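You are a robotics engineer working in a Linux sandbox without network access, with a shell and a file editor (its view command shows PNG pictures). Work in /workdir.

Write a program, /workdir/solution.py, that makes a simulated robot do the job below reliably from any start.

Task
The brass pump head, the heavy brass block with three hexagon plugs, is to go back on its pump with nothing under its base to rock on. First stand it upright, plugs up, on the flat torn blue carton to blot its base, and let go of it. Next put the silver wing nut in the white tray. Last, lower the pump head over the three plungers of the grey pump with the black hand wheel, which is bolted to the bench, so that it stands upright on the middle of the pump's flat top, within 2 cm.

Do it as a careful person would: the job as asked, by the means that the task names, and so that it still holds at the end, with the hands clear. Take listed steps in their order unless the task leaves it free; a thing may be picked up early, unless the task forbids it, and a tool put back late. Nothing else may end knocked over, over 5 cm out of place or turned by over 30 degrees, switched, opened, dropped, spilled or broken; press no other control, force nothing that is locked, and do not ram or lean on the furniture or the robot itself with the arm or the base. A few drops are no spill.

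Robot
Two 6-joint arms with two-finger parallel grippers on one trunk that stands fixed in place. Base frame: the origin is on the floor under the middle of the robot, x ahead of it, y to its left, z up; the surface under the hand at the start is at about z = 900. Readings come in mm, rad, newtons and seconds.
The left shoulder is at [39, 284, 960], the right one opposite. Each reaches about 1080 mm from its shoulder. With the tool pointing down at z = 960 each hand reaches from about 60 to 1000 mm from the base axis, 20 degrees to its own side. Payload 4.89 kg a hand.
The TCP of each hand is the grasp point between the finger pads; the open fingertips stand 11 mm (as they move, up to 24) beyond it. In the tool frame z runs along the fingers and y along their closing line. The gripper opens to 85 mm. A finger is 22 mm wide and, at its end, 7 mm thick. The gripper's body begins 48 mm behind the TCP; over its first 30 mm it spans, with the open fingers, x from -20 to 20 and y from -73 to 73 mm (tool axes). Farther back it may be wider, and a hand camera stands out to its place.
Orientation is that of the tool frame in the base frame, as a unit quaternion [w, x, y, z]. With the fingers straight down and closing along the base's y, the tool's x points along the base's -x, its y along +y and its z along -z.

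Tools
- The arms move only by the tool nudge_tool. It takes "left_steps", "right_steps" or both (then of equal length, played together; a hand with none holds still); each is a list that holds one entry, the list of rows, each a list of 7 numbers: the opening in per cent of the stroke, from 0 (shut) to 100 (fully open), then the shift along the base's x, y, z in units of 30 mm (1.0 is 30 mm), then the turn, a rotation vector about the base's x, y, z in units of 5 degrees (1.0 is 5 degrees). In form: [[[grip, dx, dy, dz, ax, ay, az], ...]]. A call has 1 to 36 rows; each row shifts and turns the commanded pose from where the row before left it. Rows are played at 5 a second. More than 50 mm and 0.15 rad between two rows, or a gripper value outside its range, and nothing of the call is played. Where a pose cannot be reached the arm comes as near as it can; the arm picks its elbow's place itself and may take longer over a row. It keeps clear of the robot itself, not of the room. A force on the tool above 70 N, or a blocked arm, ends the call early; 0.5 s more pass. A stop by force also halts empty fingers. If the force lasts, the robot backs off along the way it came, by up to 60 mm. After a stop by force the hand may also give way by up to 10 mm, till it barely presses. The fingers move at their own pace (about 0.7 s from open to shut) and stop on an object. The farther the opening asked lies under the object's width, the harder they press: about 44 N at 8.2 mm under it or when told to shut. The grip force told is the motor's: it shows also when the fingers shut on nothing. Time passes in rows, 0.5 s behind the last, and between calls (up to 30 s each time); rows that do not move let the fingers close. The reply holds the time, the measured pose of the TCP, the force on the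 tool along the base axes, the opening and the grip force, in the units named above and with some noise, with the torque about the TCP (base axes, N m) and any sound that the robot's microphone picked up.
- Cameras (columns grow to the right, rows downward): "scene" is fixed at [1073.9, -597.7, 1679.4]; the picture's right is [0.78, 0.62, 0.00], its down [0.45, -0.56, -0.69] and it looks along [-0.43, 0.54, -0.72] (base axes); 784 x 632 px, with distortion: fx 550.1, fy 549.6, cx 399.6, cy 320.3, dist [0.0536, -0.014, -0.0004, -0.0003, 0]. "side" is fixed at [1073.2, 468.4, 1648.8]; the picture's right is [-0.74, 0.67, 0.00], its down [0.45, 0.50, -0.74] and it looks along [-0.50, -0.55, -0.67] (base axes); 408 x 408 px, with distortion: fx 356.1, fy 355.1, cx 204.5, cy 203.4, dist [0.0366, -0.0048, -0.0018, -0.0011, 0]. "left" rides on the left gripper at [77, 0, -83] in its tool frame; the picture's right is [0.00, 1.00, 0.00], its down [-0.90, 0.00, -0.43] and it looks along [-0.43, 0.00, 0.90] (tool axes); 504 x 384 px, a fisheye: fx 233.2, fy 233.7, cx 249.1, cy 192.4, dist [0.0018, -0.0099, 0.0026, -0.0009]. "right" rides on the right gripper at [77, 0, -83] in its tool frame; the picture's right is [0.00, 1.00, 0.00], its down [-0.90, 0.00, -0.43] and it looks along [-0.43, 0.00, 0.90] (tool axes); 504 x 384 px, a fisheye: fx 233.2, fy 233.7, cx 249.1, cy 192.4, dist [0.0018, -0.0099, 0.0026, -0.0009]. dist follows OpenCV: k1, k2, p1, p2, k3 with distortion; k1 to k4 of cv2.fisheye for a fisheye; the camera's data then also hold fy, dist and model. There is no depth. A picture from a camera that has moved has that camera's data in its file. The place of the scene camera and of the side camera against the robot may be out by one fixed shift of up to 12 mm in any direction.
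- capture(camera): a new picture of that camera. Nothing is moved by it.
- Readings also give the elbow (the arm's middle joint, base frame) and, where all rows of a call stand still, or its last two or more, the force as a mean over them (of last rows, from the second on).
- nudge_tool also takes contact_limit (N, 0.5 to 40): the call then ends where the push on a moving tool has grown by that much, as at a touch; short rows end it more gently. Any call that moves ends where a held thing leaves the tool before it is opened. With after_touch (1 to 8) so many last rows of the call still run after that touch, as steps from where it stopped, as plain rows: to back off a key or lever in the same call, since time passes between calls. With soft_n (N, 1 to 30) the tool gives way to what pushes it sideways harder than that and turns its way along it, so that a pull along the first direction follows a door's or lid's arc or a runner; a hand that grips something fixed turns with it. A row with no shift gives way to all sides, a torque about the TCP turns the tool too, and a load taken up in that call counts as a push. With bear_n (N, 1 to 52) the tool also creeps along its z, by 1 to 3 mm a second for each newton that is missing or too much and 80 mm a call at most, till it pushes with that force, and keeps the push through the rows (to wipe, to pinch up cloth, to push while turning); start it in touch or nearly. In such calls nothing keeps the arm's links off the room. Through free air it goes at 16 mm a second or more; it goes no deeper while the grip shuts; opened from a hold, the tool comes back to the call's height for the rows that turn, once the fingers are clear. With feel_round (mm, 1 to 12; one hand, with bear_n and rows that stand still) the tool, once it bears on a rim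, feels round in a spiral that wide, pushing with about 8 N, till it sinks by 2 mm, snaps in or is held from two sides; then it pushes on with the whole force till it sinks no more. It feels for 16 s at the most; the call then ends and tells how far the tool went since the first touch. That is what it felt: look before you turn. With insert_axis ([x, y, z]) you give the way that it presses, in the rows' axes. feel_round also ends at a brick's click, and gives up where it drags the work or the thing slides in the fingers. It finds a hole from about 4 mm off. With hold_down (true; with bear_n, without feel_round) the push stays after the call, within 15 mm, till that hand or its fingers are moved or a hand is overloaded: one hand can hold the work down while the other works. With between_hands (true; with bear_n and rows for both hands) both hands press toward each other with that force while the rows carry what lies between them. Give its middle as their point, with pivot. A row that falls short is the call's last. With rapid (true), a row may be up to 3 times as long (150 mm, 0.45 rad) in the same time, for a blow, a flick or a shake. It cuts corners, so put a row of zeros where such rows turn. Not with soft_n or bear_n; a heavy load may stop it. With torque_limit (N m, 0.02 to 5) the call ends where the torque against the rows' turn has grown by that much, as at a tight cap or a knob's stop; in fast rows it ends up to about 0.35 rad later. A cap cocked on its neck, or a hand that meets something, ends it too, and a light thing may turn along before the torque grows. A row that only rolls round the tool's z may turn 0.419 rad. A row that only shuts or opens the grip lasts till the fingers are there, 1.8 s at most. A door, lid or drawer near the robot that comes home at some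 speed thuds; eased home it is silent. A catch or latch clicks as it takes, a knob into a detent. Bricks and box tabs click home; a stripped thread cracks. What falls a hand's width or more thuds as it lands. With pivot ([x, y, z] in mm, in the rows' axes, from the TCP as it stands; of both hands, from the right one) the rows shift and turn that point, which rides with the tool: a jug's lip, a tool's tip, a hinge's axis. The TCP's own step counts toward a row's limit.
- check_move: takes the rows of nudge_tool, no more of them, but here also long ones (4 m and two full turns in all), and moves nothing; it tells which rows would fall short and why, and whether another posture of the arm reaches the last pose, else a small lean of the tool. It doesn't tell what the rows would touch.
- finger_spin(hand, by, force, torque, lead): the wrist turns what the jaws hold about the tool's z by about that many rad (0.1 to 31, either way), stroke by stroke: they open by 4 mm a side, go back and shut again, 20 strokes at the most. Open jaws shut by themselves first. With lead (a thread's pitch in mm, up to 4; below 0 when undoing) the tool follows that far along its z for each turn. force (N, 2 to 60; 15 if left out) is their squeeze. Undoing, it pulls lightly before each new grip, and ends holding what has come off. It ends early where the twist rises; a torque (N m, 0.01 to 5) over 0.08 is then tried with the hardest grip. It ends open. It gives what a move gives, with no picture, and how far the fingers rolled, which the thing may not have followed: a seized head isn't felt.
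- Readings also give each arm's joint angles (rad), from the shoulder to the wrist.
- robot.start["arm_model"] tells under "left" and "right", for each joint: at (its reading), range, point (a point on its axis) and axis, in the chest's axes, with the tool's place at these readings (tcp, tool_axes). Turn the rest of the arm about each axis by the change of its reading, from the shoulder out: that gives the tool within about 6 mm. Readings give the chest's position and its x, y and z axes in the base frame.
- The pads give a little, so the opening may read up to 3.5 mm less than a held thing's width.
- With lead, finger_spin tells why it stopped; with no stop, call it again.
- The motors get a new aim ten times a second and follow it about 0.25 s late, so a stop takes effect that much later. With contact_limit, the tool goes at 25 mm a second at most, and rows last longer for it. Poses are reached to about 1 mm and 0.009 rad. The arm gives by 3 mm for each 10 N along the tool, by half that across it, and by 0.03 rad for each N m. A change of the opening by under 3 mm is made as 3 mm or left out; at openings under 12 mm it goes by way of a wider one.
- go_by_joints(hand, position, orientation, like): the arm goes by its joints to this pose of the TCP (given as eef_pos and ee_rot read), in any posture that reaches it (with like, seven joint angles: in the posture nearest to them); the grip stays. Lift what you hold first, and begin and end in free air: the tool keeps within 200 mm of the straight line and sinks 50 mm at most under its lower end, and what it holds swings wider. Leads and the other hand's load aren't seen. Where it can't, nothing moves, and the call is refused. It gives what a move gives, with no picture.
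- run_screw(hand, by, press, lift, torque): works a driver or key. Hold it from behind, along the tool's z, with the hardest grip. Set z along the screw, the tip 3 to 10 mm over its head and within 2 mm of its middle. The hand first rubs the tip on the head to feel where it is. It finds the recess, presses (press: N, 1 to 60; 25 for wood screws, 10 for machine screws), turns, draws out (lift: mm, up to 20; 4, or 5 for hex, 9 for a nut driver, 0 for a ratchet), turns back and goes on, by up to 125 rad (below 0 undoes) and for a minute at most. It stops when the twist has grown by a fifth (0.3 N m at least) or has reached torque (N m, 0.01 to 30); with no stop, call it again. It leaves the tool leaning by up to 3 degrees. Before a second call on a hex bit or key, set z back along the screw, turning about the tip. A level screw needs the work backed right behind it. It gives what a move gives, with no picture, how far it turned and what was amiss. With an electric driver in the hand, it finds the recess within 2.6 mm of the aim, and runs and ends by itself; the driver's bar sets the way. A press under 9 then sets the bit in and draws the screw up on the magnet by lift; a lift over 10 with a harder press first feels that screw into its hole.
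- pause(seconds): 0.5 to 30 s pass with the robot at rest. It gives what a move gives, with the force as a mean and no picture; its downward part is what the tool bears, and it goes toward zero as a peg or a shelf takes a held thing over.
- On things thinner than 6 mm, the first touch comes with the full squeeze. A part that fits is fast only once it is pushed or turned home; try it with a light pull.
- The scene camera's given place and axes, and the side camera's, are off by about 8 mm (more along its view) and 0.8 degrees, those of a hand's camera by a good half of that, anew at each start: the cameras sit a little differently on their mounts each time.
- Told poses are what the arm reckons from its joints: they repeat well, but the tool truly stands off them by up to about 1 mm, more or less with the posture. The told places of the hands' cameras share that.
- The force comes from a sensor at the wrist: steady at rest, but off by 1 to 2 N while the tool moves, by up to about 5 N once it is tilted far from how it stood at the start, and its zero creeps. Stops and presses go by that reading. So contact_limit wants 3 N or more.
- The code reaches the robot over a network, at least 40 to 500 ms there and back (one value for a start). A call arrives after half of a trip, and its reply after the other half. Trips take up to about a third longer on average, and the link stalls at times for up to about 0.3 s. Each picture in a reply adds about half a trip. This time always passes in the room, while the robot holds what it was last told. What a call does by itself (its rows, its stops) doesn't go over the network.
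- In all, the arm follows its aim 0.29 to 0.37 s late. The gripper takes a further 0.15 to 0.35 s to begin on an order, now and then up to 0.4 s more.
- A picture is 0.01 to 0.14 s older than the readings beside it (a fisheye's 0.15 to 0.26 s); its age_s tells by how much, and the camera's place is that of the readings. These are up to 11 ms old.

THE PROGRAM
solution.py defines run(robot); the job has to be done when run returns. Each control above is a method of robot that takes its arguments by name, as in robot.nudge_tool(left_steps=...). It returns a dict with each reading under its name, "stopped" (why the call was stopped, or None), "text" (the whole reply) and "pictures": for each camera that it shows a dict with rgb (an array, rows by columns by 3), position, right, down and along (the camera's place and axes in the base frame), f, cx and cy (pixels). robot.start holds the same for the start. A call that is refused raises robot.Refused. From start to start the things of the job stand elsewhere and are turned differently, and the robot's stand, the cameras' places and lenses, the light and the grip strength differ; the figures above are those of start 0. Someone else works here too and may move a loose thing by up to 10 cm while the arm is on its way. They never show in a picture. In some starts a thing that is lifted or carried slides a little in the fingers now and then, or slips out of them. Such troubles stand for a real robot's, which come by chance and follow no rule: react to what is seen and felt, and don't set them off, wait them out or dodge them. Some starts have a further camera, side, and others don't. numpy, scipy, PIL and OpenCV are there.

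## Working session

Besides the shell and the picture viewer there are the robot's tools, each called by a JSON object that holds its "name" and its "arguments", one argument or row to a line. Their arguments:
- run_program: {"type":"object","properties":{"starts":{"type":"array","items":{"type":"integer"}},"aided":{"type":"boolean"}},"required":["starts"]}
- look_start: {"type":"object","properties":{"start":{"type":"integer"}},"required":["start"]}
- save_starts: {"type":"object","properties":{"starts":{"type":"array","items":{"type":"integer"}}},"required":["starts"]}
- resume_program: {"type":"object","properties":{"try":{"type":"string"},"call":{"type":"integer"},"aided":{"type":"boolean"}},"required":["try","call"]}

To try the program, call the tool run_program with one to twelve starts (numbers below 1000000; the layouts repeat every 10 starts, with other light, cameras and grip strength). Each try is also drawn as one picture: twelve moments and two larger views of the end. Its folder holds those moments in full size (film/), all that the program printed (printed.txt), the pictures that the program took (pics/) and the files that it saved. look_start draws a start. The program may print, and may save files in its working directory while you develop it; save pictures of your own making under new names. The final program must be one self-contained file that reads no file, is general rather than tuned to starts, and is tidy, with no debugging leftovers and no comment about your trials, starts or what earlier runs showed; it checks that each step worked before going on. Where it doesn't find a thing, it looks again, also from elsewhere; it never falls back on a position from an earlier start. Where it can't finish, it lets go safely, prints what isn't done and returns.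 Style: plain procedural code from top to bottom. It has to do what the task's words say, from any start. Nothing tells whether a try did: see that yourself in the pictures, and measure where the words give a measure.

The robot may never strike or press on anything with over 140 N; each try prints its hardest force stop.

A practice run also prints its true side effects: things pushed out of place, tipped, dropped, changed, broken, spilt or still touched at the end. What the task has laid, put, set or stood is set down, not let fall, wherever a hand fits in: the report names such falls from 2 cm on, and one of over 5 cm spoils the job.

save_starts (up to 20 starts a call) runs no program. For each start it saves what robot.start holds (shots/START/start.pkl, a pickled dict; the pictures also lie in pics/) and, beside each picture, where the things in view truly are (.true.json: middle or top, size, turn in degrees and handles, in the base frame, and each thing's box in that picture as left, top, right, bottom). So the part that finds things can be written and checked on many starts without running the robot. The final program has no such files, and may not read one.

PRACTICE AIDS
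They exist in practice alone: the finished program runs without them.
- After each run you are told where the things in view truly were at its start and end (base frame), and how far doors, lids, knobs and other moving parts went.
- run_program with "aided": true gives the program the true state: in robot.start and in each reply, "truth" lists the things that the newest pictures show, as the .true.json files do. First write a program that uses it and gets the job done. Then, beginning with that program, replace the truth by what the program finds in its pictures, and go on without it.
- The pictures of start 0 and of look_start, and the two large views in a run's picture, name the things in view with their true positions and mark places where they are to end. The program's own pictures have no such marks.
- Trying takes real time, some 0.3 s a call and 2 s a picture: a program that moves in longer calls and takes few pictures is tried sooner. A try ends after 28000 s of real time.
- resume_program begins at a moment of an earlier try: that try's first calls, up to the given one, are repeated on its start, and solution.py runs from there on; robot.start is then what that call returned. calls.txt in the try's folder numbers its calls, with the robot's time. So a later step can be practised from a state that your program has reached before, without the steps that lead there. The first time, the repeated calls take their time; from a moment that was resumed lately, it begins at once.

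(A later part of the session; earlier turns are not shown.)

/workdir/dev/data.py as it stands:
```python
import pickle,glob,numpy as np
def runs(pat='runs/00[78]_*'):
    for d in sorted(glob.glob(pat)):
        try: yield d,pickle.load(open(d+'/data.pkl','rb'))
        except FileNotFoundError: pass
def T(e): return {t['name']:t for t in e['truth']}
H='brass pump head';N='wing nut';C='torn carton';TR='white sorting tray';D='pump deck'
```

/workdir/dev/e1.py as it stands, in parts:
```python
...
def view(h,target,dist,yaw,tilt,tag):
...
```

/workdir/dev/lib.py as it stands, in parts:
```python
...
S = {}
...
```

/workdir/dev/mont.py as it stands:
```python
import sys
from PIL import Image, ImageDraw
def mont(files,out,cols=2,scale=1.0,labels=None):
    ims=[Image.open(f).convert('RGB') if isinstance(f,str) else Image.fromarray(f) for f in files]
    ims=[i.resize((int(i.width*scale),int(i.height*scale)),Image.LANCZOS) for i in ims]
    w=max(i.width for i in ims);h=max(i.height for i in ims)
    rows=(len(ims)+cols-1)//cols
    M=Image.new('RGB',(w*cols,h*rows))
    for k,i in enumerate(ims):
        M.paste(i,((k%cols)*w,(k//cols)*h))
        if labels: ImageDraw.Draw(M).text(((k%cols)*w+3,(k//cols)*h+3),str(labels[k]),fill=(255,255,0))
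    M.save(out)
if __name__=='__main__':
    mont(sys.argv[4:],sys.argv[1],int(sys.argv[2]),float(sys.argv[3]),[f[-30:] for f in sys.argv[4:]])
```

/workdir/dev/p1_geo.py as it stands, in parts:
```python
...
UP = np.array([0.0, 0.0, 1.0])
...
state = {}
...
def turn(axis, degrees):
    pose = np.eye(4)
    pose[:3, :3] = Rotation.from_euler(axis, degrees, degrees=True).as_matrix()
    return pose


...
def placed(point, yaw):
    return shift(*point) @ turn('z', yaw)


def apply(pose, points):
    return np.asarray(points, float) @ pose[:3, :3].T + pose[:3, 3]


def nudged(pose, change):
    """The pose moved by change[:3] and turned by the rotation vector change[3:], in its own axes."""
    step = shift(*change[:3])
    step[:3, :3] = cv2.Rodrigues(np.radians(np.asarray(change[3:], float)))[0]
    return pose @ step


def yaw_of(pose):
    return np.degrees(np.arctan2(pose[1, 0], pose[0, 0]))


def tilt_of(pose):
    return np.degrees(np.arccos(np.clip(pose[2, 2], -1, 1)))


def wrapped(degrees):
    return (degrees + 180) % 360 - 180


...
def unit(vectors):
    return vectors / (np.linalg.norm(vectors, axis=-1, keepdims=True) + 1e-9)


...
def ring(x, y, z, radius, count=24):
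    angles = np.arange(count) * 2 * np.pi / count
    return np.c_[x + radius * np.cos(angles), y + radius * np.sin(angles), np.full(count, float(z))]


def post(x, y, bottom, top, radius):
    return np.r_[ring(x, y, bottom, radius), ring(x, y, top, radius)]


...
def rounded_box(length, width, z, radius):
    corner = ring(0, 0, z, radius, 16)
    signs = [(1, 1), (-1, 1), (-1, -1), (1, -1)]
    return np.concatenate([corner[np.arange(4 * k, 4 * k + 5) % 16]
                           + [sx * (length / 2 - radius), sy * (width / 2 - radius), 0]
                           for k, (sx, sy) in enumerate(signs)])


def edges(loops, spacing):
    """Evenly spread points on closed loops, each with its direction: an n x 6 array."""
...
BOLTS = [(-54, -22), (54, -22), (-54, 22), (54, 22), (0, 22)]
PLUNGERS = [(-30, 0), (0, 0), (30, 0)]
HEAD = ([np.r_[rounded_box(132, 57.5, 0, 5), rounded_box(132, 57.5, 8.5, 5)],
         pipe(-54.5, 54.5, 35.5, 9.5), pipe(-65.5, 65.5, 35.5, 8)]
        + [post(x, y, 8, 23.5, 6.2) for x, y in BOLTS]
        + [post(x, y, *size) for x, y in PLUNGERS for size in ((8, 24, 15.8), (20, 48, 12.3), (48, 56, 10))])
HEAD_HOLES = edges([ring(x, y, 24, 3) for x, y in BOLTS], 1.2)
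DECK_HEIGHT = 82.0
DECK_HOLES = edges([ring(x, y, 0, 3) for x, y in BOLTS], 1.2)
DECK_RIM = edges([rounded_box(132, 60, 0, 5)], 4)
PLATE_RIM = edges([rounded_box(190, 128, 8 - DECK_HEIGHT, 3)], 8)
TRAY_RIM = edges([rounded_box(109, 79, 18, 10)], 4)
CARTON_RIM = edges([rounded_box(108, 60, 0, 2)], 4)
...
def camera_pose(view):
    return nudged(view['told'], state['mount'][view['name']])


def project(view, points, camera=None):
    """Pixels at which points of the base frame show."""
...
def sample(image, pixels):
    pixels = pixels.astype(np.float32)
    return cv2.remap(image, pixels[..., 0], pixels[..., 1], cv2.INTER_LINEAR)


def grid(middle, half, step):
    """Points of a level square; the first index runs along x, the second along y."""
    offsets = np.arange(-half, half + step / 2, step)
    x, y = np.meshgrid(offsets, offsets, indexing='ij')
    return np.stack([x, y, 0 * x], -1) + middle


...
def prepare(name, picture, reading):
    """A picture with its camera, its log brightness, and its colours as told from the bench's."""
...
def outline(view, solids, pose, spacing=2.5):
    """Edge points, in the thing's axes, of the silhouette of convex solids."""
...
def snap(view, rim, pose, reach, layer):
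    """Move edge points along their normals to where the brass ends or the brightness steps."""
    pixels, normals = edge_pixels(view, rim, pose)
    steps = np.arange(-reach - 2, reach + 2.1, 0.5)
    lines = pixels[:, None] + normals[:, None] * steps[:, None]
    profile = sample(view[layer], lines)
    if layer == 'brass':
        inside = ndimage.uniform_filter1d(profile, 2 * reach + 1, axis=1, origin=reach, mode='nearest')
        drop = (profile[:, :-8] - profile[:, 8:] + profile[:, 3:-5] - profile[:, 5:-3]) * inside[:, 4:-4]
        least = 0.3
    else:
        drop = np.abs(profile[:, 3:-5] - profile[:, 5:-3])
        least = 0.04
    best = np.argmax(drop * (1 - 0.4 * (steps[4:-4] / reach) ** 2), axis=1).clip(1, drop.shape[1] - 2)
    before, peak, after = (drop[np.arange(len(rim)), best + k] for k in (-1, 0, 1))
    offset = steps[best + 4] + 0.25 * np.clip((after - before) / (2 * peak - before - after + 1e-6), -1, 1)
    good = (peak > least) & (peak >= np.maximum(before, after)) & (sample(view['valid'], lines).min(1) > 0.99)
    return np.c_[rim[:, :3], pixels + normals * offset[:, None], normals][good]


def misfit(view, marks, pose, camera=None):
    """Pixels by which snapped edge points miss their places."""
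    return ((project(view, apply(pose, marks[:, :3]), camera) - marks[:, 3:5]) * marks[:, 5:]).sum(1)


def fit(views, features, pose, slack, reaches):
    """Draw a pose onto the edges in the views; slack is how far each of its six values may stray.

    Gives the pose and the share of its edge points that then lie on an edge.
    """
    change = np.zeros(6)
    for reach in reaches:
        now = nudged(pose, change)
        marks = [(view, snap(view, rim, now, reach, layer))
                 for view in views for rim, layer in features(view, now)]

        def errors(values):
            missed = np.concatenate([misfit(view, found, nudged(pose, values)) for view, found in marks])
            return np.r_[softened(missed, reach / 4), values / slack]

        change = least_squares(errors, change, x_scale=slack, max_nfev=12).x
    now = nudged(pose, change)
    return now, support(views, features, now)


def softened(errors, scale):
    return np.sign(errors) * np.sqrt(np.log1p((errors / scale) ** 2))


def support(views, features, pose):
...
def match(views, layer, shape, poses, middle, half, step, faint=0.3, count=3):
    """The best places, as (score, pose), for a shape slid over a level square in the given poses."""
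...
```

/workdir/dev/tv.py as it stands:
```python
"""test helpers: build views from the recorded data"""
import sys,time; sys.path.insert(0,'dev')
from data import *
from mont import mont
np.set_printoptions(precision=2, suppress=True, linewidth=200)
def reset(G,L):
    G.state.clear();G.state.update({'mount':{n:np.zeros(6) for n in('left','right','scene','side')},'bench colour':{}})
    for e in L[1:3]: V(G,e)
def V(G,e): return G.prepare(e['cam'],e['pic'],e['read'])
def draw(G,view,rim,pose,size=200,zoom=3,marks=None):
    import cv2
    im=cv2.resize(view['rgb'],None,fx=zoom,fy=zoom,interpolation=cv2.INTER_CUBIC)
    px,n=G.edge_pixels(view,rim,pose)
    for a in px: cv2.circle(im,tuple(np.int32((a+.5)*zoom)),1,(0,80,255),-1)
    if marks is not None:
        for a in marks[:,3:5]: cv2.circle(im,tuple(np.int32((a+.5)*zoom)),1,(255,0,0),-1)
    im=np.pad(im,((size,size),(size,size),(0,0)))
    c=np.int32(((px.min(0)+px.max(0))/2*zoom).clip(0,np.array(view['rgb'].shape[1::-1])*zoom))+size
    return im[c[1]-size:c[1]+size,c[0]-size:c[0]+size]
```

```bash
cd /workdir; cat > dev/t4.py <<'E'
from tv import *
import p1_geo as G
from p1_geo import *
Y=[turn('z',a) for a in range(0,180,6)]
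ims=[]
for d,L in list(runs())[:12:2]:
    reset(G,L);S=L[0]['start'];pu=np.array(T(S)[D]['top'])
    vs={'R':V(G,L[1]),'L':V(G,L[2]),'S':prepare('scene',S['pictures']['scene'],S)}
    c=np.array(T(L[4])[TR]['centre'])
    for k,v in vs.items():
        r=match([v],'light',lambda v,p:TRAY_RIM,Y,np.array([650,0,900]),480,3.0,count=4)
        o=''
        for s,p in r:
            px=project(v,apply(p,grid([0,0,8],1,.1)*[40,26,1]))
            col=np.median(sample(v['colour'],px).reshape(-1,3),0);li=sample(v['light'],px)
            p2,sup=fit([v],lambda v,p:[(TRAY_RIM,'light')],p,np.array([5,5,1,.1,.1,5]),(3,2))
            o+=f"| {s:.2f}{'*' if np.linalg.norm(p[:2,3]-c[:2])<30 else ' '}{np.int32(p[:2,3]-pu[:2])} {np.int32(col*100)} {np.abs(np.diff(li)).mean():.2f} {sup:.2f}"
        print(d[-2:],k,o)
E
python3 dev/t4.py
```

```text
21 R | 0.59 [  59 -370] [-30   0  30] 0.06 0.34| 0.59 [ 17 -52] [-6  0  5] 0.04 0.41| 0.55*[-226 -457] [ 0  1 -2] 0.02 0.81| 0.54 [ 317 -385] [ 2  2 -4] 0.04 0.68
21 L | 0.85 [185  32] [-3  1  2] 0.04 0.61| 0.68 [  65 -355] [-27   0  27] 0.07 0.47| 0.63*[-217 -442] [ 2  1 -4] 0.03 0.56| 0.43 [20 11] [-8  2  5] 0.11 0.45
21 S | 0.72*[-223 -454] [-7  2  4] 0.01 0.58| 0.71 [  74 -382] [-36   2  35] 0.12 0.54| 0.70 [188  29] [-4  0  4] 0.05 0.35| 0.57 [-28 -19] [-4  0  3] 0.10 0.56
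22 R | 0.65*[-327 -228] [-7  2  5] 0.01 0.80| 0.64 [ 132 -474] [-31   1  31] 0.07 0.52| 0.55 [ 18 -51] [-4  0  3] 0.03 0.58| 0.43 [-18 -66] [-6  0  5] 0.05 0.52
22 L | 0.75 [180  30] [-2  0  1] 0.05 0.58| 0.68*[-324 -228] [-7  2  4] 0.01 0.81| 0.41 [ 27 -36] [-4  1  3] 0.10 0.39| 0.41 [27 21] [-3  1  2] 0.09 0.45
22 S | 0.75*[-324 -240] [-7  2  5] 0.01 0.66| 0.68 [ 150 -492] [-36   2  34] 0.09 0.70| 0.50 [-24 -45] [-7  1  6] 0.14 0.44| 0.45 [ 147 -462] [-11   1  10] 0.11 0.51
24 R | 0.58 [  75 -407] [-33   1  32] 0.08 0.37| 0.52 [-18 -62] [-5  1  4] 0.05 0.55| 0.51*[-228 -377] [-1  2  0] 0.01 0.63| 0.47 [-111   -8] [ 6  0 -5] 0.03 0.26
24 L | 0.72*[-222 -374] [-1  2  0] 0.02 0.76| 0.69 [186  31] [-3  1  2] 0.07 0.57| 0.64 [  78 -398] [-29   2  28] 0.08 0.66| 0.46 [192 211] [1 0 0] 0.07 0.65
24 S | 0.81 [204  19] [-1  1  1] 0.05 0.81| 0.66*[-201 -389] [-3  2  1] 0.01 0.66| 0.63 [  9 -77] [-6  1  5] 0.09 0.62| 0.59 [-3 19] [ 0  1 -1] 0.13 0.67
27 R | 0.65*[-325 -252] [-4  3  1] 0.01 0.73| 0.62 [ 26 -48] [-4  1  3] 0.04 0.57| 0.51 [ 296 -480] [ 1  3 -4] 0.06 0.53| 0.47 [32 66] [-1  1  0] 0.07 0.51
27 L | 0.80 [182  27] [-3  1  2] 0.05 0.67| 0.63*[-328 -261] [-9  3  5] 0.00 0.82| 0.53 [329  33] [ 54 -24 -29] 0.04 0.51| 0.42 [ 20 -39] [-9  3  5] 0.11 0.53
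27 S | 0.78 [185  36] [-4  1  2] 0.05 0.48| 0.73*[-337 -264] [-4  3  1] 0.01 0.64| 0.60 [ 167 -174] [-28   0  29] 0.10 0.34| 0.59 [-31  27] [-1  2  0] 0.12 0.69
29 R | 0.62*[-209 -464] [-4  2  2] 0.01 0.45| 0.55 [-392 -467] [0 0 0] 0.01 0.49| 0.50 [-29  28] [-4  1  3] 0.08 0.68| 0.48 [  70 -458] [-35   0  34] 0.07 0.30
29 L | 0.76 [  67 -446] [-19  -1  22] 0.08 0.56| 0.56 [181  31] [-2  0  1] 0.04 0.66| 0.56*[-206 -470] [-3  2  1] 0.01 0.56| 0.55*[-209 -449] [-2  1  0] 0.01 0.52
29 S | 0.67*[-221 -455] [-3  2  1] 0.01 0.65| 0.61 [  64 -443] [-40   0  40] 0.08 0.39| 0.56 [-38  16] [-3  2  1] 0.15 0.62| 0.55 [-41 -32] [-3  2  1] 0.14 0.60
31 R | 0.55 [  62 -373] [-31   0  31] 0.06 0.31| 0.54*[-214 -457] [ 0  2 -2] 0.03 0.60| 0.52 [ 314 -385] [ 0  2 -1] 0.04 0.61| 0.50 [  8 -70] [-8  1  7] 0.06 0.53
31 L | 0.78 [179  32] [-4  1  3] 0.06 0.47| 0.67 [  62 -355] [-29   0  29] 0.07 0.38| 0.57 [329  47] [ 48 -23 -25] 0.04 0.57| 0.56*[-220 -448] [-1  2 -1] 0.03 0.55
31 S | 0.75*[-232 -472] [-5  3  1] 0.01 0.67| 0.65 [  68 -388] [-42   2  39] 0.08 0.52| 0.57 [-28 -46] [-5  2  3] 0.13 0.69| 0.57 [-28 -10] [-5  2  3] 0.12 0.63
```

```bash
cd /workdir; cat > dev/t5.py <<'E'
from tv import *
import p1_geo as G
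from p1_geo import *
F=lambda v,p:[(DECK_RIM,'light'),(DECK_HOLES,'light'),(PLATE_RIM,'light')]
ims=[]
for d,L in runs():
    reset(G,L);S=L[0]['start'];pu=np.array(T(S)[D]['top'])
    vs=[V(G,e) for e in L[1:] if e['tag']=='deck'];M=[];o=''
    if not vs: continue
    for v in vs:
        s,p=match([v],'light',lambda v,p:np.r_[DECK_RIM,DECK_HOLES[::3]],[turn('z',a) for a in range(84,97,3)],pu+[5,-7,0],30,1.5)[0]
        p,sup=fit([v],F,p,np.array([5,5,5,1,1,2]),(5,3,2));o+=f' {s:.2f} {sup:.2f} {p[:3,3]-pu}'
        m=[snap(v,r,p,2,l) for r,l in F(v,p)];M.append(m)
        if len(ims)<9: ims.append(draw(G,v,np.r_[DECK_RIM,DECK_HOLES,PLATE_RIM],p,250,2,np.concatenate(m)))
    print(d[-2:],o)
    for use in([1],[0,1],[0,1,2]):
        p0=placed(pu,90)
        def err(x):
            p=nudged(p0,[*x[6:9],0,0,x[9]])
            return np.r_[softened(np.concatenate([misfit(v,np.concatenate([m[k] for k in use]),p,nudged(v['told'],x[:6])) for v,m in zip(vs,M)]),1),x[:3]/4,x[3:6]/.5,x[8]/2]
        r=least_squares(err,np.zeros(10));print('    ',use,r.x,np.median(np.abs(r.fun)).round(2))
mont(ims,'view/a.png',3)
E
python3 dev/t5.py
```

```text
21  0.63 0.61 [ 0.09 -1.04 -0.56] 0.62 0.68 [ 1.41  0.33 -0.82] 0.64 0.68 [-0.3   0.86  0.21]
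     [1] [ 0.4  -1.17 -0.69 -0.11 -0.2  -0.04 -0.06 -0.04 -0.1   0.03] 0.34
     [0, 1] [ 1.11 -0.99 -0.78 -0.02 -0.43 -0.08  0.02 -0.03 -0.11  0.01] 0.35
     [0, 1, 2] [ 0.48 -1.53 -0.77 -0.19 -0.23 -0.04  0.04  0.01  0.06  0.03] 0.38
26  0.54 0.47 [ 4.15 -0.31 -2.66] 0.59 0.55 [ 1.48  5.17 -1.93] 0.61 0.59 [-3.97  1.61 -2.56]
     [1] [-2.98 -1.9  -2.68 -0.55 -0.35 -0.13  0.82 -0.15 -0.6  -0.04] 0.51
     [0, 1] [-2.5  -1.42 -2.27 -0.3  -0.5  -0.24  0.86 -0.19 -0.6   0.05] 0.39
     [0, 1, 2] [-4.03 -1.46 -2.24 -0.32 -0.02 -0.08  0.98 -0.24 -0.59  0.01] 0.36
22  0.60 0.57 [-0.11  2.25  0.73] 0.63 0.61 [-1.96  0.73  1.1 ] 0.68 0.66 [-1.12 -2.87  1.6 ]
     [1] [-0.44  1.77  1.02 -0.14 -0.09  0.03 -0.26  0.26  0.38  0.13] 0.48
     [0, 1] [ 0.61  0.41  0.41 -0.49 -0.39  0.02  0.    0.42  0.86 -0.02] 0.45
     [0, 1, 2] [-0.28  0.05  0.45 -0.6  -0.1   0.13  0.06  0.47  0.95 -0.02] 0.39
23  0.38 0.27 [11.    6.5   1.43] 0.55 0.44 [2.33 6.03 2.99] 0.47 0.30 [11.73 -4.43  1.7 ]
     [1] [ -0.2    5.18   0.96  -0.19   0.06   0.     1.27 -11.14  -0.04  -0.27] 0.87
     [0, 1] [  0.59   7.89   3.92  -0.07  -0.08  -0.04   4.44 -11.33   0.58  -0.07] 0.4
     [0, 1, 2] [  2.09   8.78   3.96   0.24  -0.55  -0.2    4.22 -11.31   0.61  -0.05] 0.42
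24  0.52 0.69 [-1.42 -3.02 -3.67] 0.57 0.78 [ 2.4  -0.99 -4.45] 0.59 0.73 [-0.11  1.96 -3.71]
     [1] [ 0.77 -1.31 -3.35  0.12 -0.05  0.   -0.56  0.62 -0.6  -0.04] 0.37
     [0, 1] [ 1.41 -0.98 -4.01  0.22 -0.25 -0.03 -0.48  0.58 -0.6  -0.06] 0.37
     [0, 1, 2] [ 0.84 -1.49 -3.84  0.07 -0.07  0.01 -0.47  0.62 -0.57 -0.07] 0.39
25  0.55 0.54 [-5.86  2.47 -1.73] 0.56 0.61 [-1.25 -4.94 -2.78] 0.62 0.64 [ 6.03 -1.77 -1.94]
     [1] [ 5.09  1.78 -1.71 -0.29  0.21  0.03  0.39 -0.38 -0.53 -0.22] 0.44
     [0, 1] [ 6.31  1.32 -1.7  -0.36 -0.13 -0.03  0.5  -0.32 -0.46 -0.32] 0.43
     [0, 1, 2] [ 4.7   0.98 -1.51 -0.45  0.37  0.11  0.5  -0.29 -0.4  -0.34] 0.4
27  0.56 0.60 [-2.82 -2.78 -1.9 ] 0.56 0.59 [ 1.73 -2.46 -0.81] 0.58 0.63 [ 1.51  1.58 -1.21]
     [1] [ 2.18 -2.4  -2.11 -0.23 -0.01 -0.03 -0.54  0.62 -0.16 -0.03] 0.37
     [0, 1] [ 2.7  -2.36 -2.35 -0.22 -0.17 -0.09 -0.51  0.59  0.17 -0.01] 0.34
     [0, 1, 2] [ 1.2  -3.18 -2.07 -0.44  0.31  0.02 -0.46  0.67  0.04  0.04] 0.36
28  0.59 0.64 [2.09 1.47 0.61] 0.61 0.66 [-2.19  1.1   1.05] 0.64 0.72 [-1.97 -2.98  1.89]
     [1] [-1.21  1.72  1.13 -0.12 -0.25 -0.06 -0.91 -0.04  0.15 -0.36] 0.38
     [0, 1] [-0.18  2.88  1.3   0.28 -0.58 -0.16 -0.8  -0.05  0.15 -0.4 ] 0.33
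     [0, 1, 2] [-0.91  1.8   1.41 -0.05 -0.35 -0.07 -0.74 -0.04  0.25 -0.4 ] 0.37
29  0.52 0.58 [-3.46 -0.31 -1.39] 0.59 0.61 [ 1.11 -3.42 -1.71] 0.65 0.66 [ 3.7   0.43 -1.5 ]
     [1] [ 3.77 -0.29 -2.41 -0.17 -0.03 -0.1   0.07 -0.22  0.9  -0.17] 0.36
     [0, 1] [ 4.71  0.19 -2.79 -0.02 -0.33 -0.25  0.11 -0.21  1.08 -0.1 ] 0.31
     [0, 1, 2] [ 2.99 -2.04 -0.77 -0.53  0.21 -0.09  0.14 -0.15 -0.89 -0.12] 0.4
30  0.53 0.60 [ 0.22  0.45 -3.79] 0.55 0.67 [ 1.83  0.56 -4.69] 0.58 0.75 [ 0.72  1.66 -3.5 ]
     [1] [ 0.62  0.62 -3.6   0.1  -0.09 -0.01  0.99 -0.48  0.05  0.02] 0.36
     [0, 1] [ 1.51  1.36 -4.31  0.29 -0.37 -0.16  1.08 -0.45  0.27  0.06] 0.36
     [0, 1, 2] [ 0.82 -0.41 -2.77 -0.11 -0.12 -0.36  1.14 -0.39 -1.25  0.32] 0.4
31  0.58 0.67 [-2.01 -0.81 -1.78] 0.59 0.71 [-0.28 -1.49 -2.08] 0.58 0.71 [ 0.09 -0.5  -1.87]
     [1] [ 0.91 -0.15 -1.22 -0.11  0.04  0.01 -0.69  0.86 -0.32  0.11] 0.36
     [0, 1] [ 2.17  0.01 -1.82 -0.05 -0.37 -0.15 -0.56  0.85 -0.36  0.16] 0.35
     [0, 1, 2] [ 1.49 -0.97 -1.71 -0.35 -0.15 -0.09 -0.53  0.89 -0.28  0.15] 0.41
32  0.60 0.65 [ 1.27 -0.37  0.94] 0.65 0.69 [-0.66  0.97  0.16] 0.63 0.73 [-1.82 -0.99  0.52]
     [1] [-1.3   1.12  1.02  0.32 -0.09 -0.05 -0.75  0.29  0.11  0.04] 0.29
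     [0, 1] [-0.73  2.55  0.69  0.77 -0.27 -0.12 -0.62  0.3  -0.08  0.04] 0.31
     [0, 1, 2] [-1.24  1.55  0.85  0.47 -0.1  -0.13 -0.61  0.34 -0.05  0.1 ] 0.37
```

View /workdir/view/a.png

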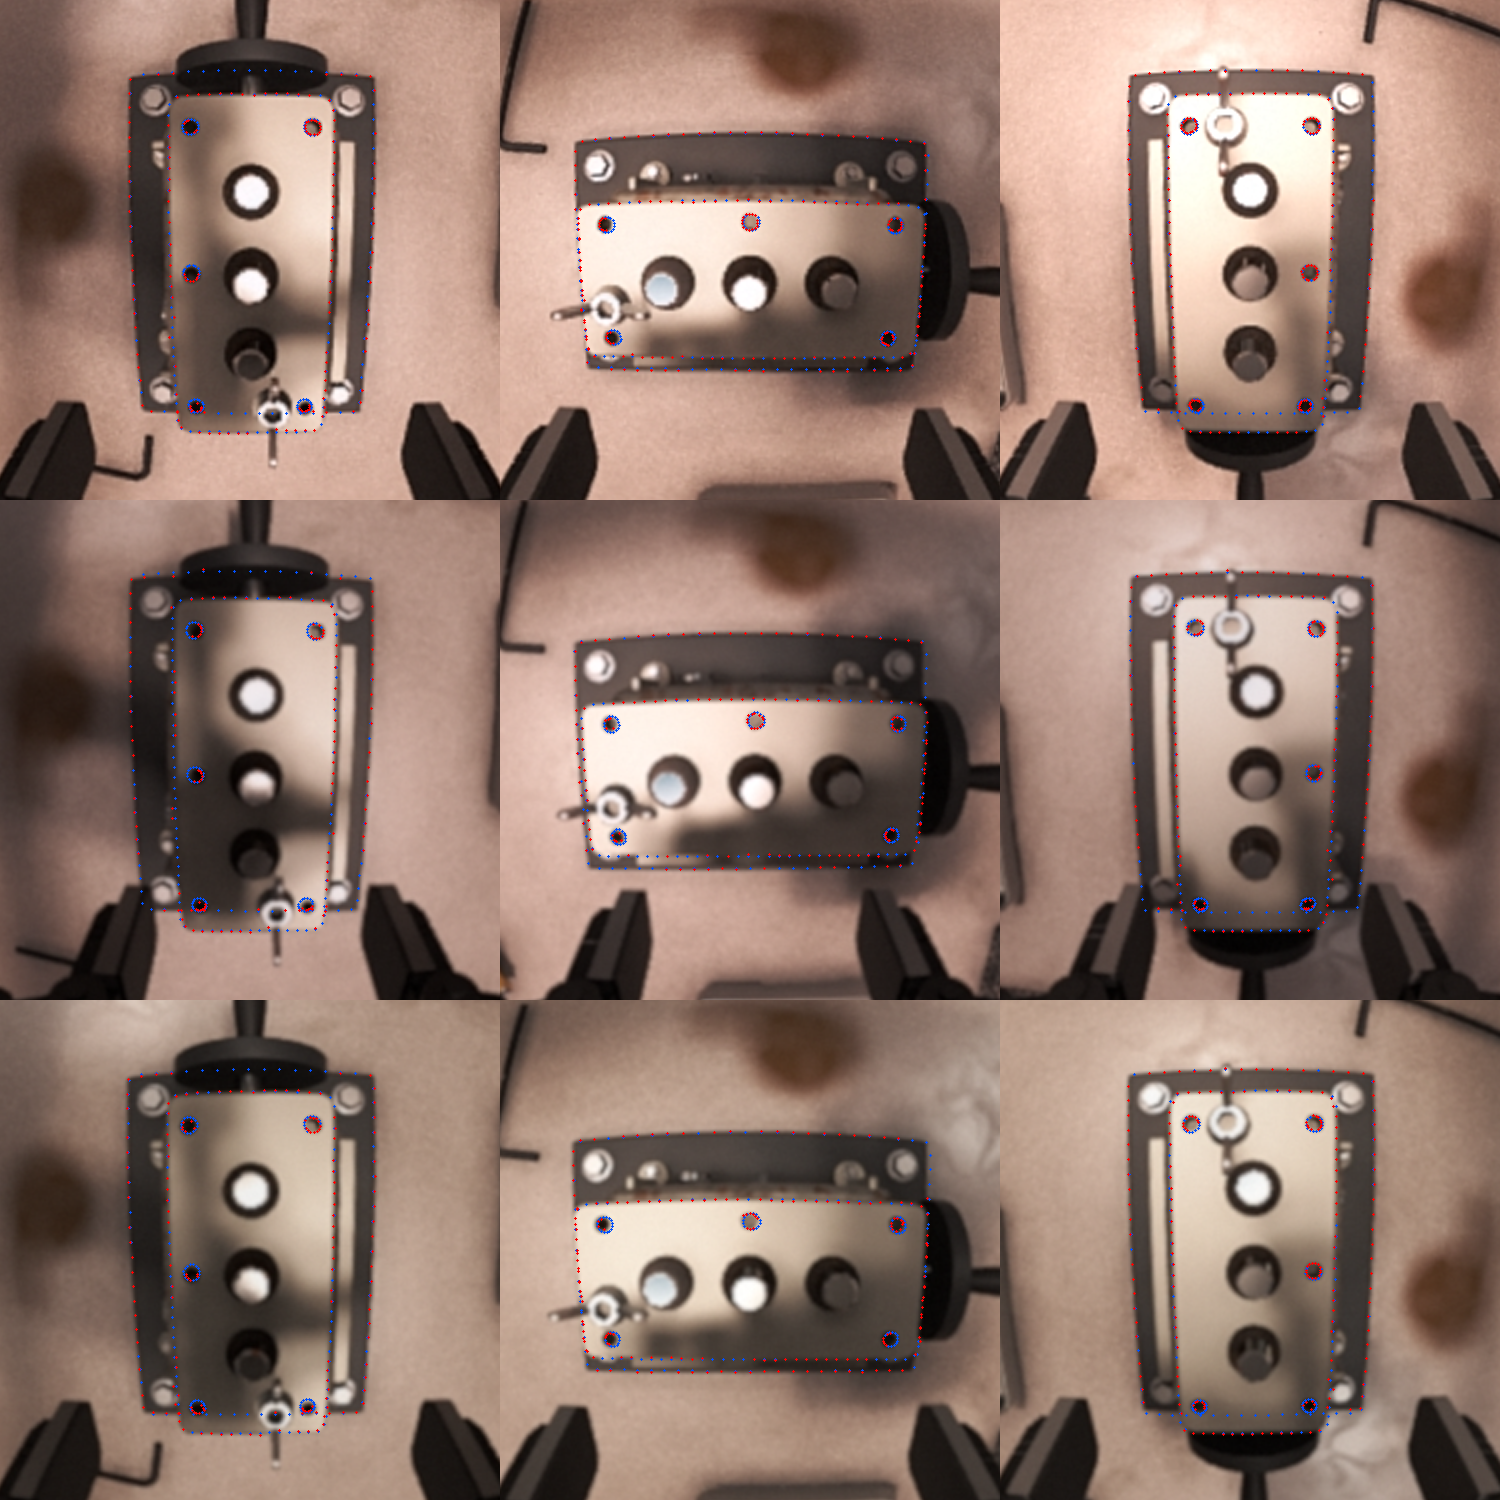

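```bash
cd /workdir; cat > dev/t5.py <<'E'
from tv import *
import p1_geo as G
from p1_geo import *
SEALS=[post(x,y,0,5,10) for x,y in PLUNGERS]
F=lambda v,p:[(DECK_RIM,'light'),(DECK_HOLES,'light'),(PLATE_RIM,'light'),(outline(v,SEALS,p,2),'light')]
ims=[]
for d,L in runs():
    reset(G,L);S=L[0]['start'];pu=np.array(T(S)[D]['top'])
    vs=[V(G,e) for e in L[1:] if e['tag']=='deck'];M=[];o=''
    if not vs: continue
    for v in vs:
        R=match([v],'light',lambda v,p:np.concatenate([r for r,_ in F(v,p)]),[turn('z',a) for a in range(84,97,3)],pu+[5,-7,0],30,1.5)
        s,p=R[0]
        p,sup=fit([v],F,p,np.array([5,5,5,1,1,2]),(5,3,2));o+=f' {s:.2f}/{R[1][0]:.2f} {sup:.2f} {p[:3,3]-pu}'
        m=[snap(v,r,p,2,l) for r,l in F(v,p)];M.append(m)
        if d[-2:]=='23': ims.append(draw(G,v,np.concatenate([r for r,_ in F(v,p)]),p,250,2,np.concatenate(m)))
    print(d[-2:],o)
    for use in([0,1,2,3],):
        p0=placed(pu,90)
        def err(x):
            p=nudged(p0,[*x[6:9],0,0,x[9]])
            return np.r_[softened(np.concatenate([misfit(v,np.concatenate([m[k] for k in use]),p,nudged(v['told'],x[:6])) for v,m in zip(vs,M)]),1),x[:3]/4,x[3:6]/.5,x[8]/2]
        r=least_squares(err,np.zeros(10));print('    ',use,r.x,np.median(np.abs(r.fun)).round(2))
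mont(ims,'view/a.png',3)
E
python3 dev/t5.py
```

```text
21  0.63/0.29 0.60 [ 0.13 -1.28 -0.62] 0.60/0.32 0.65 [ 1.52  0.2  -0.92] 0.65/0.34 0.69 [-0.27  0.97  0.26]
     [0, 1, 2, 3] [ 0.75 -1.74 -0.81 -0.21 -0.3  -0.06 -0.07  0.03  0.03  0.01] 0.44
26  0.55/0.28 0.41 [ 4.33 -0.28 -2.76] 0.60/0.28 0.54 [ 1.57  5.31 -1.96] 0.65/0.35 0.57 [-3.87  1.87 -2.35]
     [0, 1, 2, 3] [-4.02 -1.83 -2.22 -0.37 -0.02 -0.06  1.03 -0.24 -0.57 -0.04] 0.37
22  0.61/0.28 0.48 [0.   2.07 0.3 ] 0.60/0.31 0.56 [-1.88  0.6   1.07] 0.65/0.36 0.58 [-1.14 -2.82  1.27]
     [0, 1, 2, 3] [-0.36  0.13  0.16 -0.61 -0.1   0.2  -0.06  0.38  1.1  -0.08] 0.45
23  0.33/0.21 0.59 [ -0.37  -2.11 -11.15] 0.38/0.24 0.42 [2.31 3.83 2.99] 0.35/0.25 0.73 [ -0.27   2.61 -12.35]
     [0, 1, 2, 3] [-1.25 -0.96 -9.95 -0.37  0.41  0.16  0.28  0.35 -2.44 -0.1 ] 0.45
24  0.57/0.29 0.72 [-1.45 -3.18 -3.65] 0.57/0.31 0.75 [ 2.42 -1.04 -4.48] 0.61/0.34 0.75 [-0.07  2.04 -3.79]
     [0, 1, 2, 3] [ 0.97 -1.61 -4.09  0.03 -0.1   0.02 -0.5   0.63 -0.45 -0.08] 0.4
25  0.59/0.28 0.56 [-5.97  2.15 -1.46] 0.58/0.31 0.55 [-1.13 -5.42 -3.48] 0.63/0.35 0.58 [ 6.1  -1.68 -2.01]
     [0, 1, 2, 3] [ 5.12  0.8  -1.72 -0.47  0.28  0.09  0.36 -0.28 -0.44 -0.39] 0.47
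27  0.55/0.28 0.58 [-2.81 -3.41 -1.77] 0.54/0.30 0.55 [ 1.81 -2.51 -0.93] 0.63/0.33 0.64 [ 1.54  1.81 -0.76]
     [0, 1, 2, 3] [ 1.31 -3.8  -1.94 -0.56  0.29 -0.06 -0.55  0.71 -0.02  0.11] 0.45
28  0.61/0.27 0.61 [2.04 1.1  0.64] 0.61/0.32 0.64 [-2.09  1.02  1.03] 0.61/0.35 0.70 [-1.9  -2.86  1.73]
     [0, 1, 2, 3] [-0.83  1.34  1.37 -0.15 -0.37 -0.07 -0.86 -0.01  0.18 -0.44] 0.41
29  0.57/0.27 0.53 [-3.57 -0.58 -1.18] 0.57/0.29 0.61 [ 1.21 -3.59 -1.63] 0.67/0.34 0.63 [ 3.6   0.67 -1.07]
     [0, 1, 2, 3] [ 2.98 -2.51 -1.52 -0.67  0.23 -0.14  0.06 -0.08 -0.22 -0.08] 0.44
30  0.58/0.28 0.64 [-0.01  0.22 -4.17] 0.55/0.28 0.64 [ 1.91  0.46 -4.66] 0.62/0.34 0.73 [ 0.74  1.79 -3.63]
     [0, 1, 2, 3] [ 0.98 -0.48 -3.81 -0.18 -0.13 -0.39  1.05 -0.32 -0.33  0.33] 0.44
31  0.59/0.28 0.67 [-2.07 -1.   -1.74] 0.59/0.32 0.67 [-0.27 -1.64 -2.07] 0.63/0.34 0.72 [ 0.12 -0.32 -1.92]
     [0, 1, 2, 3] [ 1.65 -1.31 -1.85 -0.44 -0.18 -0.11 -0.59  0.92 -0.26  0.11] 0.43
32  0.59/0.26 0.65 [ 1.38 -0.41  0.64] 0.64/0.32 0.70 [-0.65  0.82  0.13] 0.62/0.33 0.75 [-1.87 -0.93  0.39]
     [0, 1, 2, 3] [-1.31  1.56  0.77  0.47 -0.07 -0.19 -0.67  0.3  -0.17  0.13] 0.39
```

View /workdir/view/a.png

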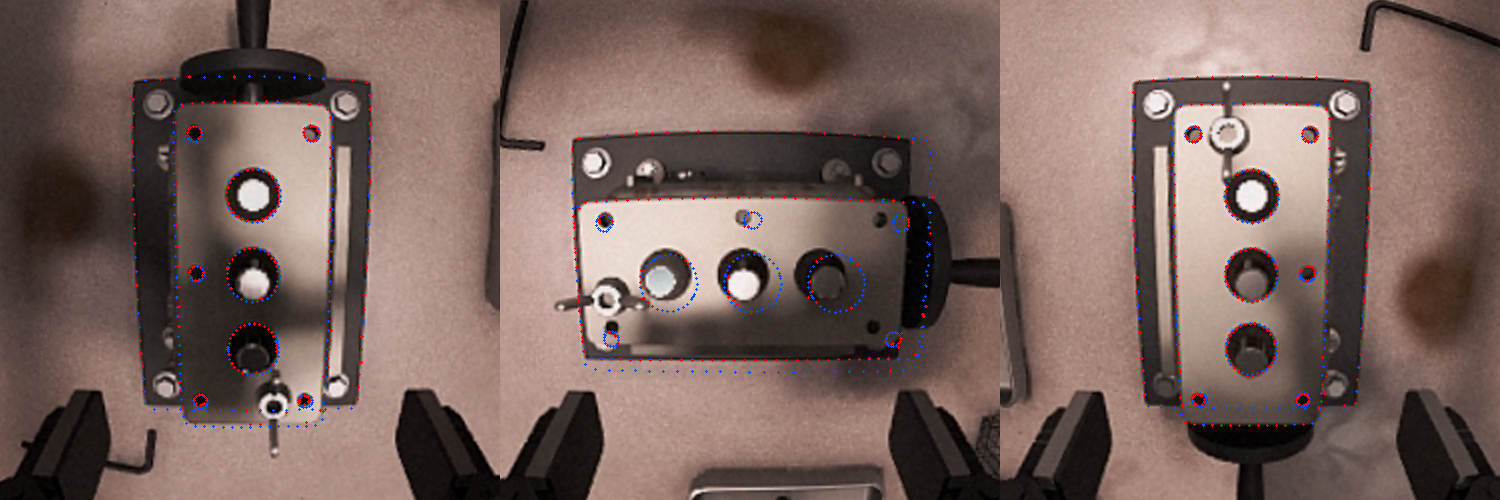

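```bash
cd /workdir; cat > dev/p2_find.py <<'E'


# ---------------------------------------------------------------- spotting the things

def yaws(step, span=180):
    return [turn('z', yaw) for yaw in np.arange(0, span, step)]


def joined(features):
    return lambda view, pose: np.concatenate([rim for rim, _ in features(view, pose)])


def pump_features(view, pose):
    return [(PUMP_EDGES, 'light'), (outline(view, SEALS, pose), 'light')]


def head_features(view, pose):
    eye = apply(np.linalg.inv(pose), camera_pose(view)[:3, 3])
    holes = [hole for hole in HEAD_HOLES if not hidden(hole[:, :3].mean(0), eye)]
    return [(outline(view, HEAD, pose), 'brass')] + [(hole, 'hole') for hole in holes]


def hidden(point, eye):
    """Whether the head's pipe and towers stand between a point on the head and the eye."""
    x, y, z = (point + np.arange(2, 60, 2)[:, None] * unit(eye - point)).T
    return eye[2] < 40 or np.any((np.abs(y) < 14) & (np.abs(x) < np.where(z < 47, 68, 44)) & (z < 58))


def fifth_hole(views, pose, hole):
    """The pose, turned end for end if the fifth bolt hole shows better that way."""
    return max((pose, pose @ turn('z', 180)),
               key=lambda way: support(views, lambda *_: [(hole, 'light')], way))


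def spot_head(view, middle, half):
    points = grid(middle + 18 * UP, half + 70, 2)
    pixels = project(view, points)
    brass = np.uint8(sample(view['brass'] * view['valid'], pixels) > 0.5)
    labels, count = ndimage.label(cv2.morphologyEx(brass, cv2.MORPH_OPEN, np.ones((5, 5))))
    found = []
    for label in range(1, count + 1):
        patch = points[labels == label]
        if not 4000 < 4 * len(patch) < 20000:
            continue
        centre, size, angle = cv2.minAreaRect(np.float32(patch[:, :2]))
        pose = placed([*centre, middle[2]], angle + 90 * (size[0] < size[1]))
        pose, _ = fit([view], head_features, pose, [20, 20, 5, 2, 2, 10], (14, 8))
        for way in (pose, pose @ turn('z', 180)):
            found.append(fit([view], head_features, way, [5, 5, 5, 5, 5, 5], (6, 4, 3, 2))[::-1])
    return sorted(found, key=lambda item: -item[0])
E
python3 - <<'E'
s=open('/workdir/dev/p1_geo.py').read()
s=s.replace("HEAD_HOLES = edges([ring(x, y, 24, 3) for x, y in BOLTS], 1.2)","HEAD_HOLES = [edges([ring(x, y, 24, 3)], 1.2) for x, y in BOLTS]")
s=s.replace("""DECK_HOLES = edges([ring(x, y, 0, 3) for x, y in BOLTS], 1.2)
DECK_RIM = edges([rounded_box(132, 60, 0, 5)], 4)
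PLATE_RIM = edges([rounded_box(190, 128, 8 - DECK_HEIGHT, 3)], 8)
""","""DECK_HOLES = [edges([ring(x, y, 0, 3)], 1.2) for x, y in BOLTS]
PUMP_RIMS = np.r_[edges([rounded_box(132, 60, 0, 5)], 4), edges([rounded_box(190, 128, 8 - DECK_HEIGHT, 3)], 8)]
PUMP_EDGES = np.concatenate([PUMP_RIMS, *DECK_HOLES])
SEALS = [post(x, y, 0, 5, 10) for x, y in PLUNGERS]
""")
s=s.replace("""    profile = sample(view[layer], lines)
""","""    profile = sample(view['light' if layer == 'hole' else layer], lines)
""")
s=s.replace("""        least = 0.3
    else:""","""        least = 0.3
    elif layer == 'hole':
        drop = profile[:, 5:-3] - profile[:, 3:-5]
        least = 0.1
    else:""")
s=s.replace("    change = np.zeros(6)\n","    change, slack = np.zeros(6), np.array(slack, float)\n")
open('/workdir/dev/p1_geo.py','w').write(s)
E
cat > dev/mk.sh <<'E'
cd /workdir; cat dev/p[1-9]_*.py > dev/G.py
E
sh dev/mk.sh
cat > dev/t6.py <<'E'
from tv import *
import G
from G import *
ims=[];E=[]
def tp(e):
    t=T(e).get(H)
    return None if t is None else (placed(np.array(t['centre'])-[0,0,24],t['yaw']+180),t['tilt'])
for d,L in runs(sys.argv[1]):
    reset(G,L);M=[]
    for e in L[1:]:
        if e['tag'] in('calhead','A_look') and e['cam']=='right' and len(M)<3:
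            v=V(G,e);p0,_=tp(e);t0=time.time()
            r=spot_head(v,p0[:3,3]+[10,10,0],60);p=r[0][1]
            print(d[-2:],e['tag'],[round(s,2) for s,_ in r],p[:3,3]-p0[:3,3],wrapped(yaw_of(p)-yaw_of(p0)).round(1),tilt_of(p).round(1),round(time.time()-t0,1))
            if abs(wrapped(yaw_of(p)-yaw_of(p0)))>90: p=r[1][1]
            M.append((v,np.concatenate([snap(v,r,p,2,l) for r,l in head_features(v,p)]),p0))
    x=least_squares(lambda x:np.r_[np.concatenate([.3*softened(misfit(v,m,p0,nudged(v['told'],x)),1) for v,m,p0 in M]),x[:3]/4,x[3:]/.4],np.zeros(6)).x
    state['mount']['right']=x;print('mount',x)
    rel=None
    for e in L[1:]:
        if e['cam']=='right' and e['tag'][2:] in('hover','open','shut','lift','carry','over','down','free','after','look') and tp(e):
            v=V(G,e);p0,ti=tp(e)
            p,s=fit([v],head_features,nudged(p0,np.random.randn(6)*[3,2,3,1,2,2]),[5,5,5,5,5,5],(10,6,4,2))
            dd=p0[:3,:3].T@(apply(p,[0,0,24])-apply(p0,[0,0,24]));E.append([*dd,wrapped(yaw_of(p)-yaw_of(p0)),tilt_of(p)-ti,s])
            if np.abs(dd).max()>2.5 or s<.6 or abs(E[-1][4])>2: 
                print('   ',e['tag'],np.array(E[-1]),ti)
                ims.append(draw(G,v,np.concatenate([r for r,_ in head_features(v,p)]),p,250,2,np.concatenate([snap(v,r,p,2,l) for r,l in head_features(v,p)])))
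E=np.array(E);print(len(E),np.median(E,0),E.std(0))
if ims: mont(ims[:9],'view/a.png',3)
E
python3 dev/t6.py 'runs/008_start2[2-8]'
```

```text
22 calhead [np.float64(0.31), np.float64(0.31)] [-2.97 -0.28  1.08] 179.9 0.3 0.6
22 calhead [np.float64(0.3), np.float64(0.3)] [ 3.48 -1.33  3.33] -180.0 6.5 0.6
22 A_look [np.float64(0.36), np.float64(0.35)] [-0.32 -2.54  1.9 ] -0.1 1.0 0.6
mount [ 1.43  2.07  1.88 -0.06  0.04 -0.12]
    A_look [ 0.9   0.09  0.54 -0.08  0.7   0.39] 0
    A_hover [ 4.04 -0.35 -0.81 -0.04  4.8   0.37] 0
    A_open [ 0.74 -0.2   1.39  0.03  1.17  0.4 ] 0
    A_shut [ 0.54 -2.77  2.11  0.48  6.3   0.42] 0
    A_lift [ 0.61 -3.4   1.17 -0.22 10.44  0.44] 0
    A_carry [ 4.37 -0.5  -0.75 -0.71  5.05  0.36] 0
    A_look [ 1.59  0.8  -0.2  -0.19  1.24  0.38] 0
    A_hover [ 1.32  0.35 -0.18 -0.36  5.33  0.4 ] 0
    A_open [ 0.95 -0.14 -0.8   0.66  0.25  0.35] 0
    A_shut [ 0.18 -2.59  1.99  0.64  6.22  0.37] 0
    A_lift [ 0.83  1.48  2.15 -0.63  5.64  0.37] 0
    A_carry [-0.92  0.51  6.44  2.09 -1.03  0.35] 6
    A_look [ 2.85 -0.43  0.33 -0.59  1.42  0.39] 6
    A_hover [ 1.73 -0.33 -1.42 -0.28  2.06  0.53] 6
    A_open [ 1.4  -0.65  1.16  0.03  0.53  0.42] 6
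    A_shut [ 1.26  2.45  2.38 -0.38  6.29  0.39] 4
    A_lift [-0.34 -2.04  1.31  1.2   3.67  0.33] 1
    A_carry [-1.99 -0.52 -1.24 -0.86  6.17  0.31] 2
    A_carry [ 3.43 -0.57 -0.32 -0.63  8.23  0.41] 2
    A_over [ 1.52 -1.28  0.22  0.34  0.77  0.34] 3
    A_down [ 2.02 -0.31 -0.42  0.2   1.44  0.4 ] 4
    A_free [ 1.85 -0.85 -0.42  0.26  0.4   0.39] 4
    A_after [ 1.82 -0.79 -3.27  0.    1.61  0.43] 4
    B_look [ 1.04 -0.47  1.17 -0.27  0.14  0.35] 4
    B_hover [-3.04 -0.73 -0.9   0.18 -0.61  0.39] 4
    B_open [ 1.48  0.45 -0.5  -0.63 -0.18  0.28] 4
    B_shut [ 0.3  -0.72  0.81 -0.13  0.26  0.31] 4
    B_lift [ 5.51  0.28  0.01  2.02 -0.88  0.28] 4
    B_carry [ 2.74  0.19  1.16 -2.47  1.26  0.24] 1
    B_carry [ 0.36 -0.12 -0.53  0.58  1.8   0.34] 1
    B_carry [ 3.45 -0.68  0.17 -0.12  2.38  0.24] 1
    B_carry [-1.1  -0.51 -0.92 -0.7  -0.12  0.32] 1
    B_over [-0.81 -0.63 -0.83  0.08  2.47  0.41] 1
    B_down [ 0.38 -0.54 -0.59  0.19  1.07  0.34] 1
    B_free [-0.92 -0.48 -0.21 -0.2   0.88  0.35] 5
    B_after [ 4.94 -0.1  -3.31 -0.5   2.57  0.4 ] 5
23 calhead [np.float64(0.38), np.float64(0.38)] [-3.79  3.26 -4.15] -1.1 5.6 0.5
23 calhead [np.float64(0.39), np.float64(0.36)] [ 0.49 -6.15 -2.96] -0.5 2.3 0.5
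23 A_look [np.float64(0.35), np.float64(0.34)] [-3.95 -3.44 -4.33] -0.3 1.3 0.6
mount [-2.07  4.55 -2.98 -0.27  0.1  -0.26]
    A_look [-0.37  0.16 -0.4  -0.15  1.04  0.37] 0
    A_hover [-0.16  0.02 -0.23  0.12  4.15  0.46] 0
    A_open [-1.36 -0.45 -1.13  0.99  1.6   0.35] 0
    A_shut [-1.05  0.76  2.1  -0.25  2.87  0.34] 0
    A_lift [-0.03 -2.3   1.5   0.41  6.43  0.37] 0
    A_carry [-1.37  0.13 -0.24 -1.33  4.15  0.36] 0
    A_carry [1.96 2.05 1.02 0.15 4.72 0.41] 1
    A_over [ 0.47 -1.42  0.72  1.1   5.26  0.35] 0
    A_down [3.03 0.45 0.13 0.52 0.33 0.3 ] 3
    A_free [ 2.77  0.71  0.15 -0.97 -0.66  0.29] 4
    A_after [ 2.67  0.85  1.71 -1.    0.42  0.41] 4
    B_look [ 1.62  0.31 -0.05  0.65 -0.06  0.43] 4
    B_hover [ 1.93 -0.05  0.33  0.17 -1.36  0.42] 4
    B_open [ 0.56 -0.11  1.17 -0.2  -0.17  0.48] 4
    B_shut [ 0.21  0.15  1.42  0.05 -0.77  0.39] 4
    B_lift [1.07 1.03 0.47 0.18 0.33 0.37] 4
    B_carry [ 3.77  0.88 -0.2  -1.59 -0.3   0.37] 4
    B_carry [-1.43  0.85  0.41  0.09 -0.16  0.44] 2
    B_carry [ 1.99  1.36 -0.42 -0.    0.96  0.36] 3
    B_carry [-1.6   0.2   0.06  0.05 -0.86  0.36] 2
    B_over [ 1.37 -1.11  2.2   1.89  5.32  0.27] 2
    B_down [-8.49  0.49  0.62  0.32  1.86  0.28] 0
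    B_free [0.63 0.15 1.38 0.01 3.04 0.4 ] 0
    B_after [ 0.1   0.16 -2.05  0.09  2.12  0.44] 0
24 calhead [np.float64(0.42), np.float64(0.37)] [ 0.37  0.04 -2.39] -0.4 2.1 0.5Traceback (most recent call last):
  File "/workdir/dev/t6.py", line 13, in <module>
    r=spot_head(v,p0[:3,3]+[10,10,0],60);p=r[0][1]
                                           ~^^^
IndexError: list index out of range
```

```bash
cd /workdir; cat > dev/t7.py <<'E'
from tv import *
import G
from G import *
ims=[]
for d,L in runs('runs/008_start2[24]'):
    reset(G,L)
    for e in L[1:]:
        if e['tag'] in('A_look','A_shut') and len(ims)<(4 if d[-1]=='2' else 8):
            v=V(G,e);t=T(e)[H];p=placed(np.array(t['centre'])-[0,0,24],t['yaw']+180)
            p,s=fit([v],head_features,p,[5,5,5,.1,.1,5],(10,6,4,2))
            R=np.concatenate([r for r,_ in head_features(v,p)])
            ims.append(draw(G,v,R,p,190,3 if e['tag']=='A_look' else 1.5,np.concatenate([snap(v,r,p,3,l) for r,l in head_features(v,p)])))
            v['rgb']=np.uint8(np.clip(v['colour']@np.float32([-.2,1.2,-1])*200+50,0,255))[...,None].repeat(3,2)
            ims.append(draw(G,v,R,p,190,3 if e['tag']=='A_look' else 1.5))
mont(ims,'view/a.png',4)
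E
python3 dev/t7.py
```

```text
(no output)
```

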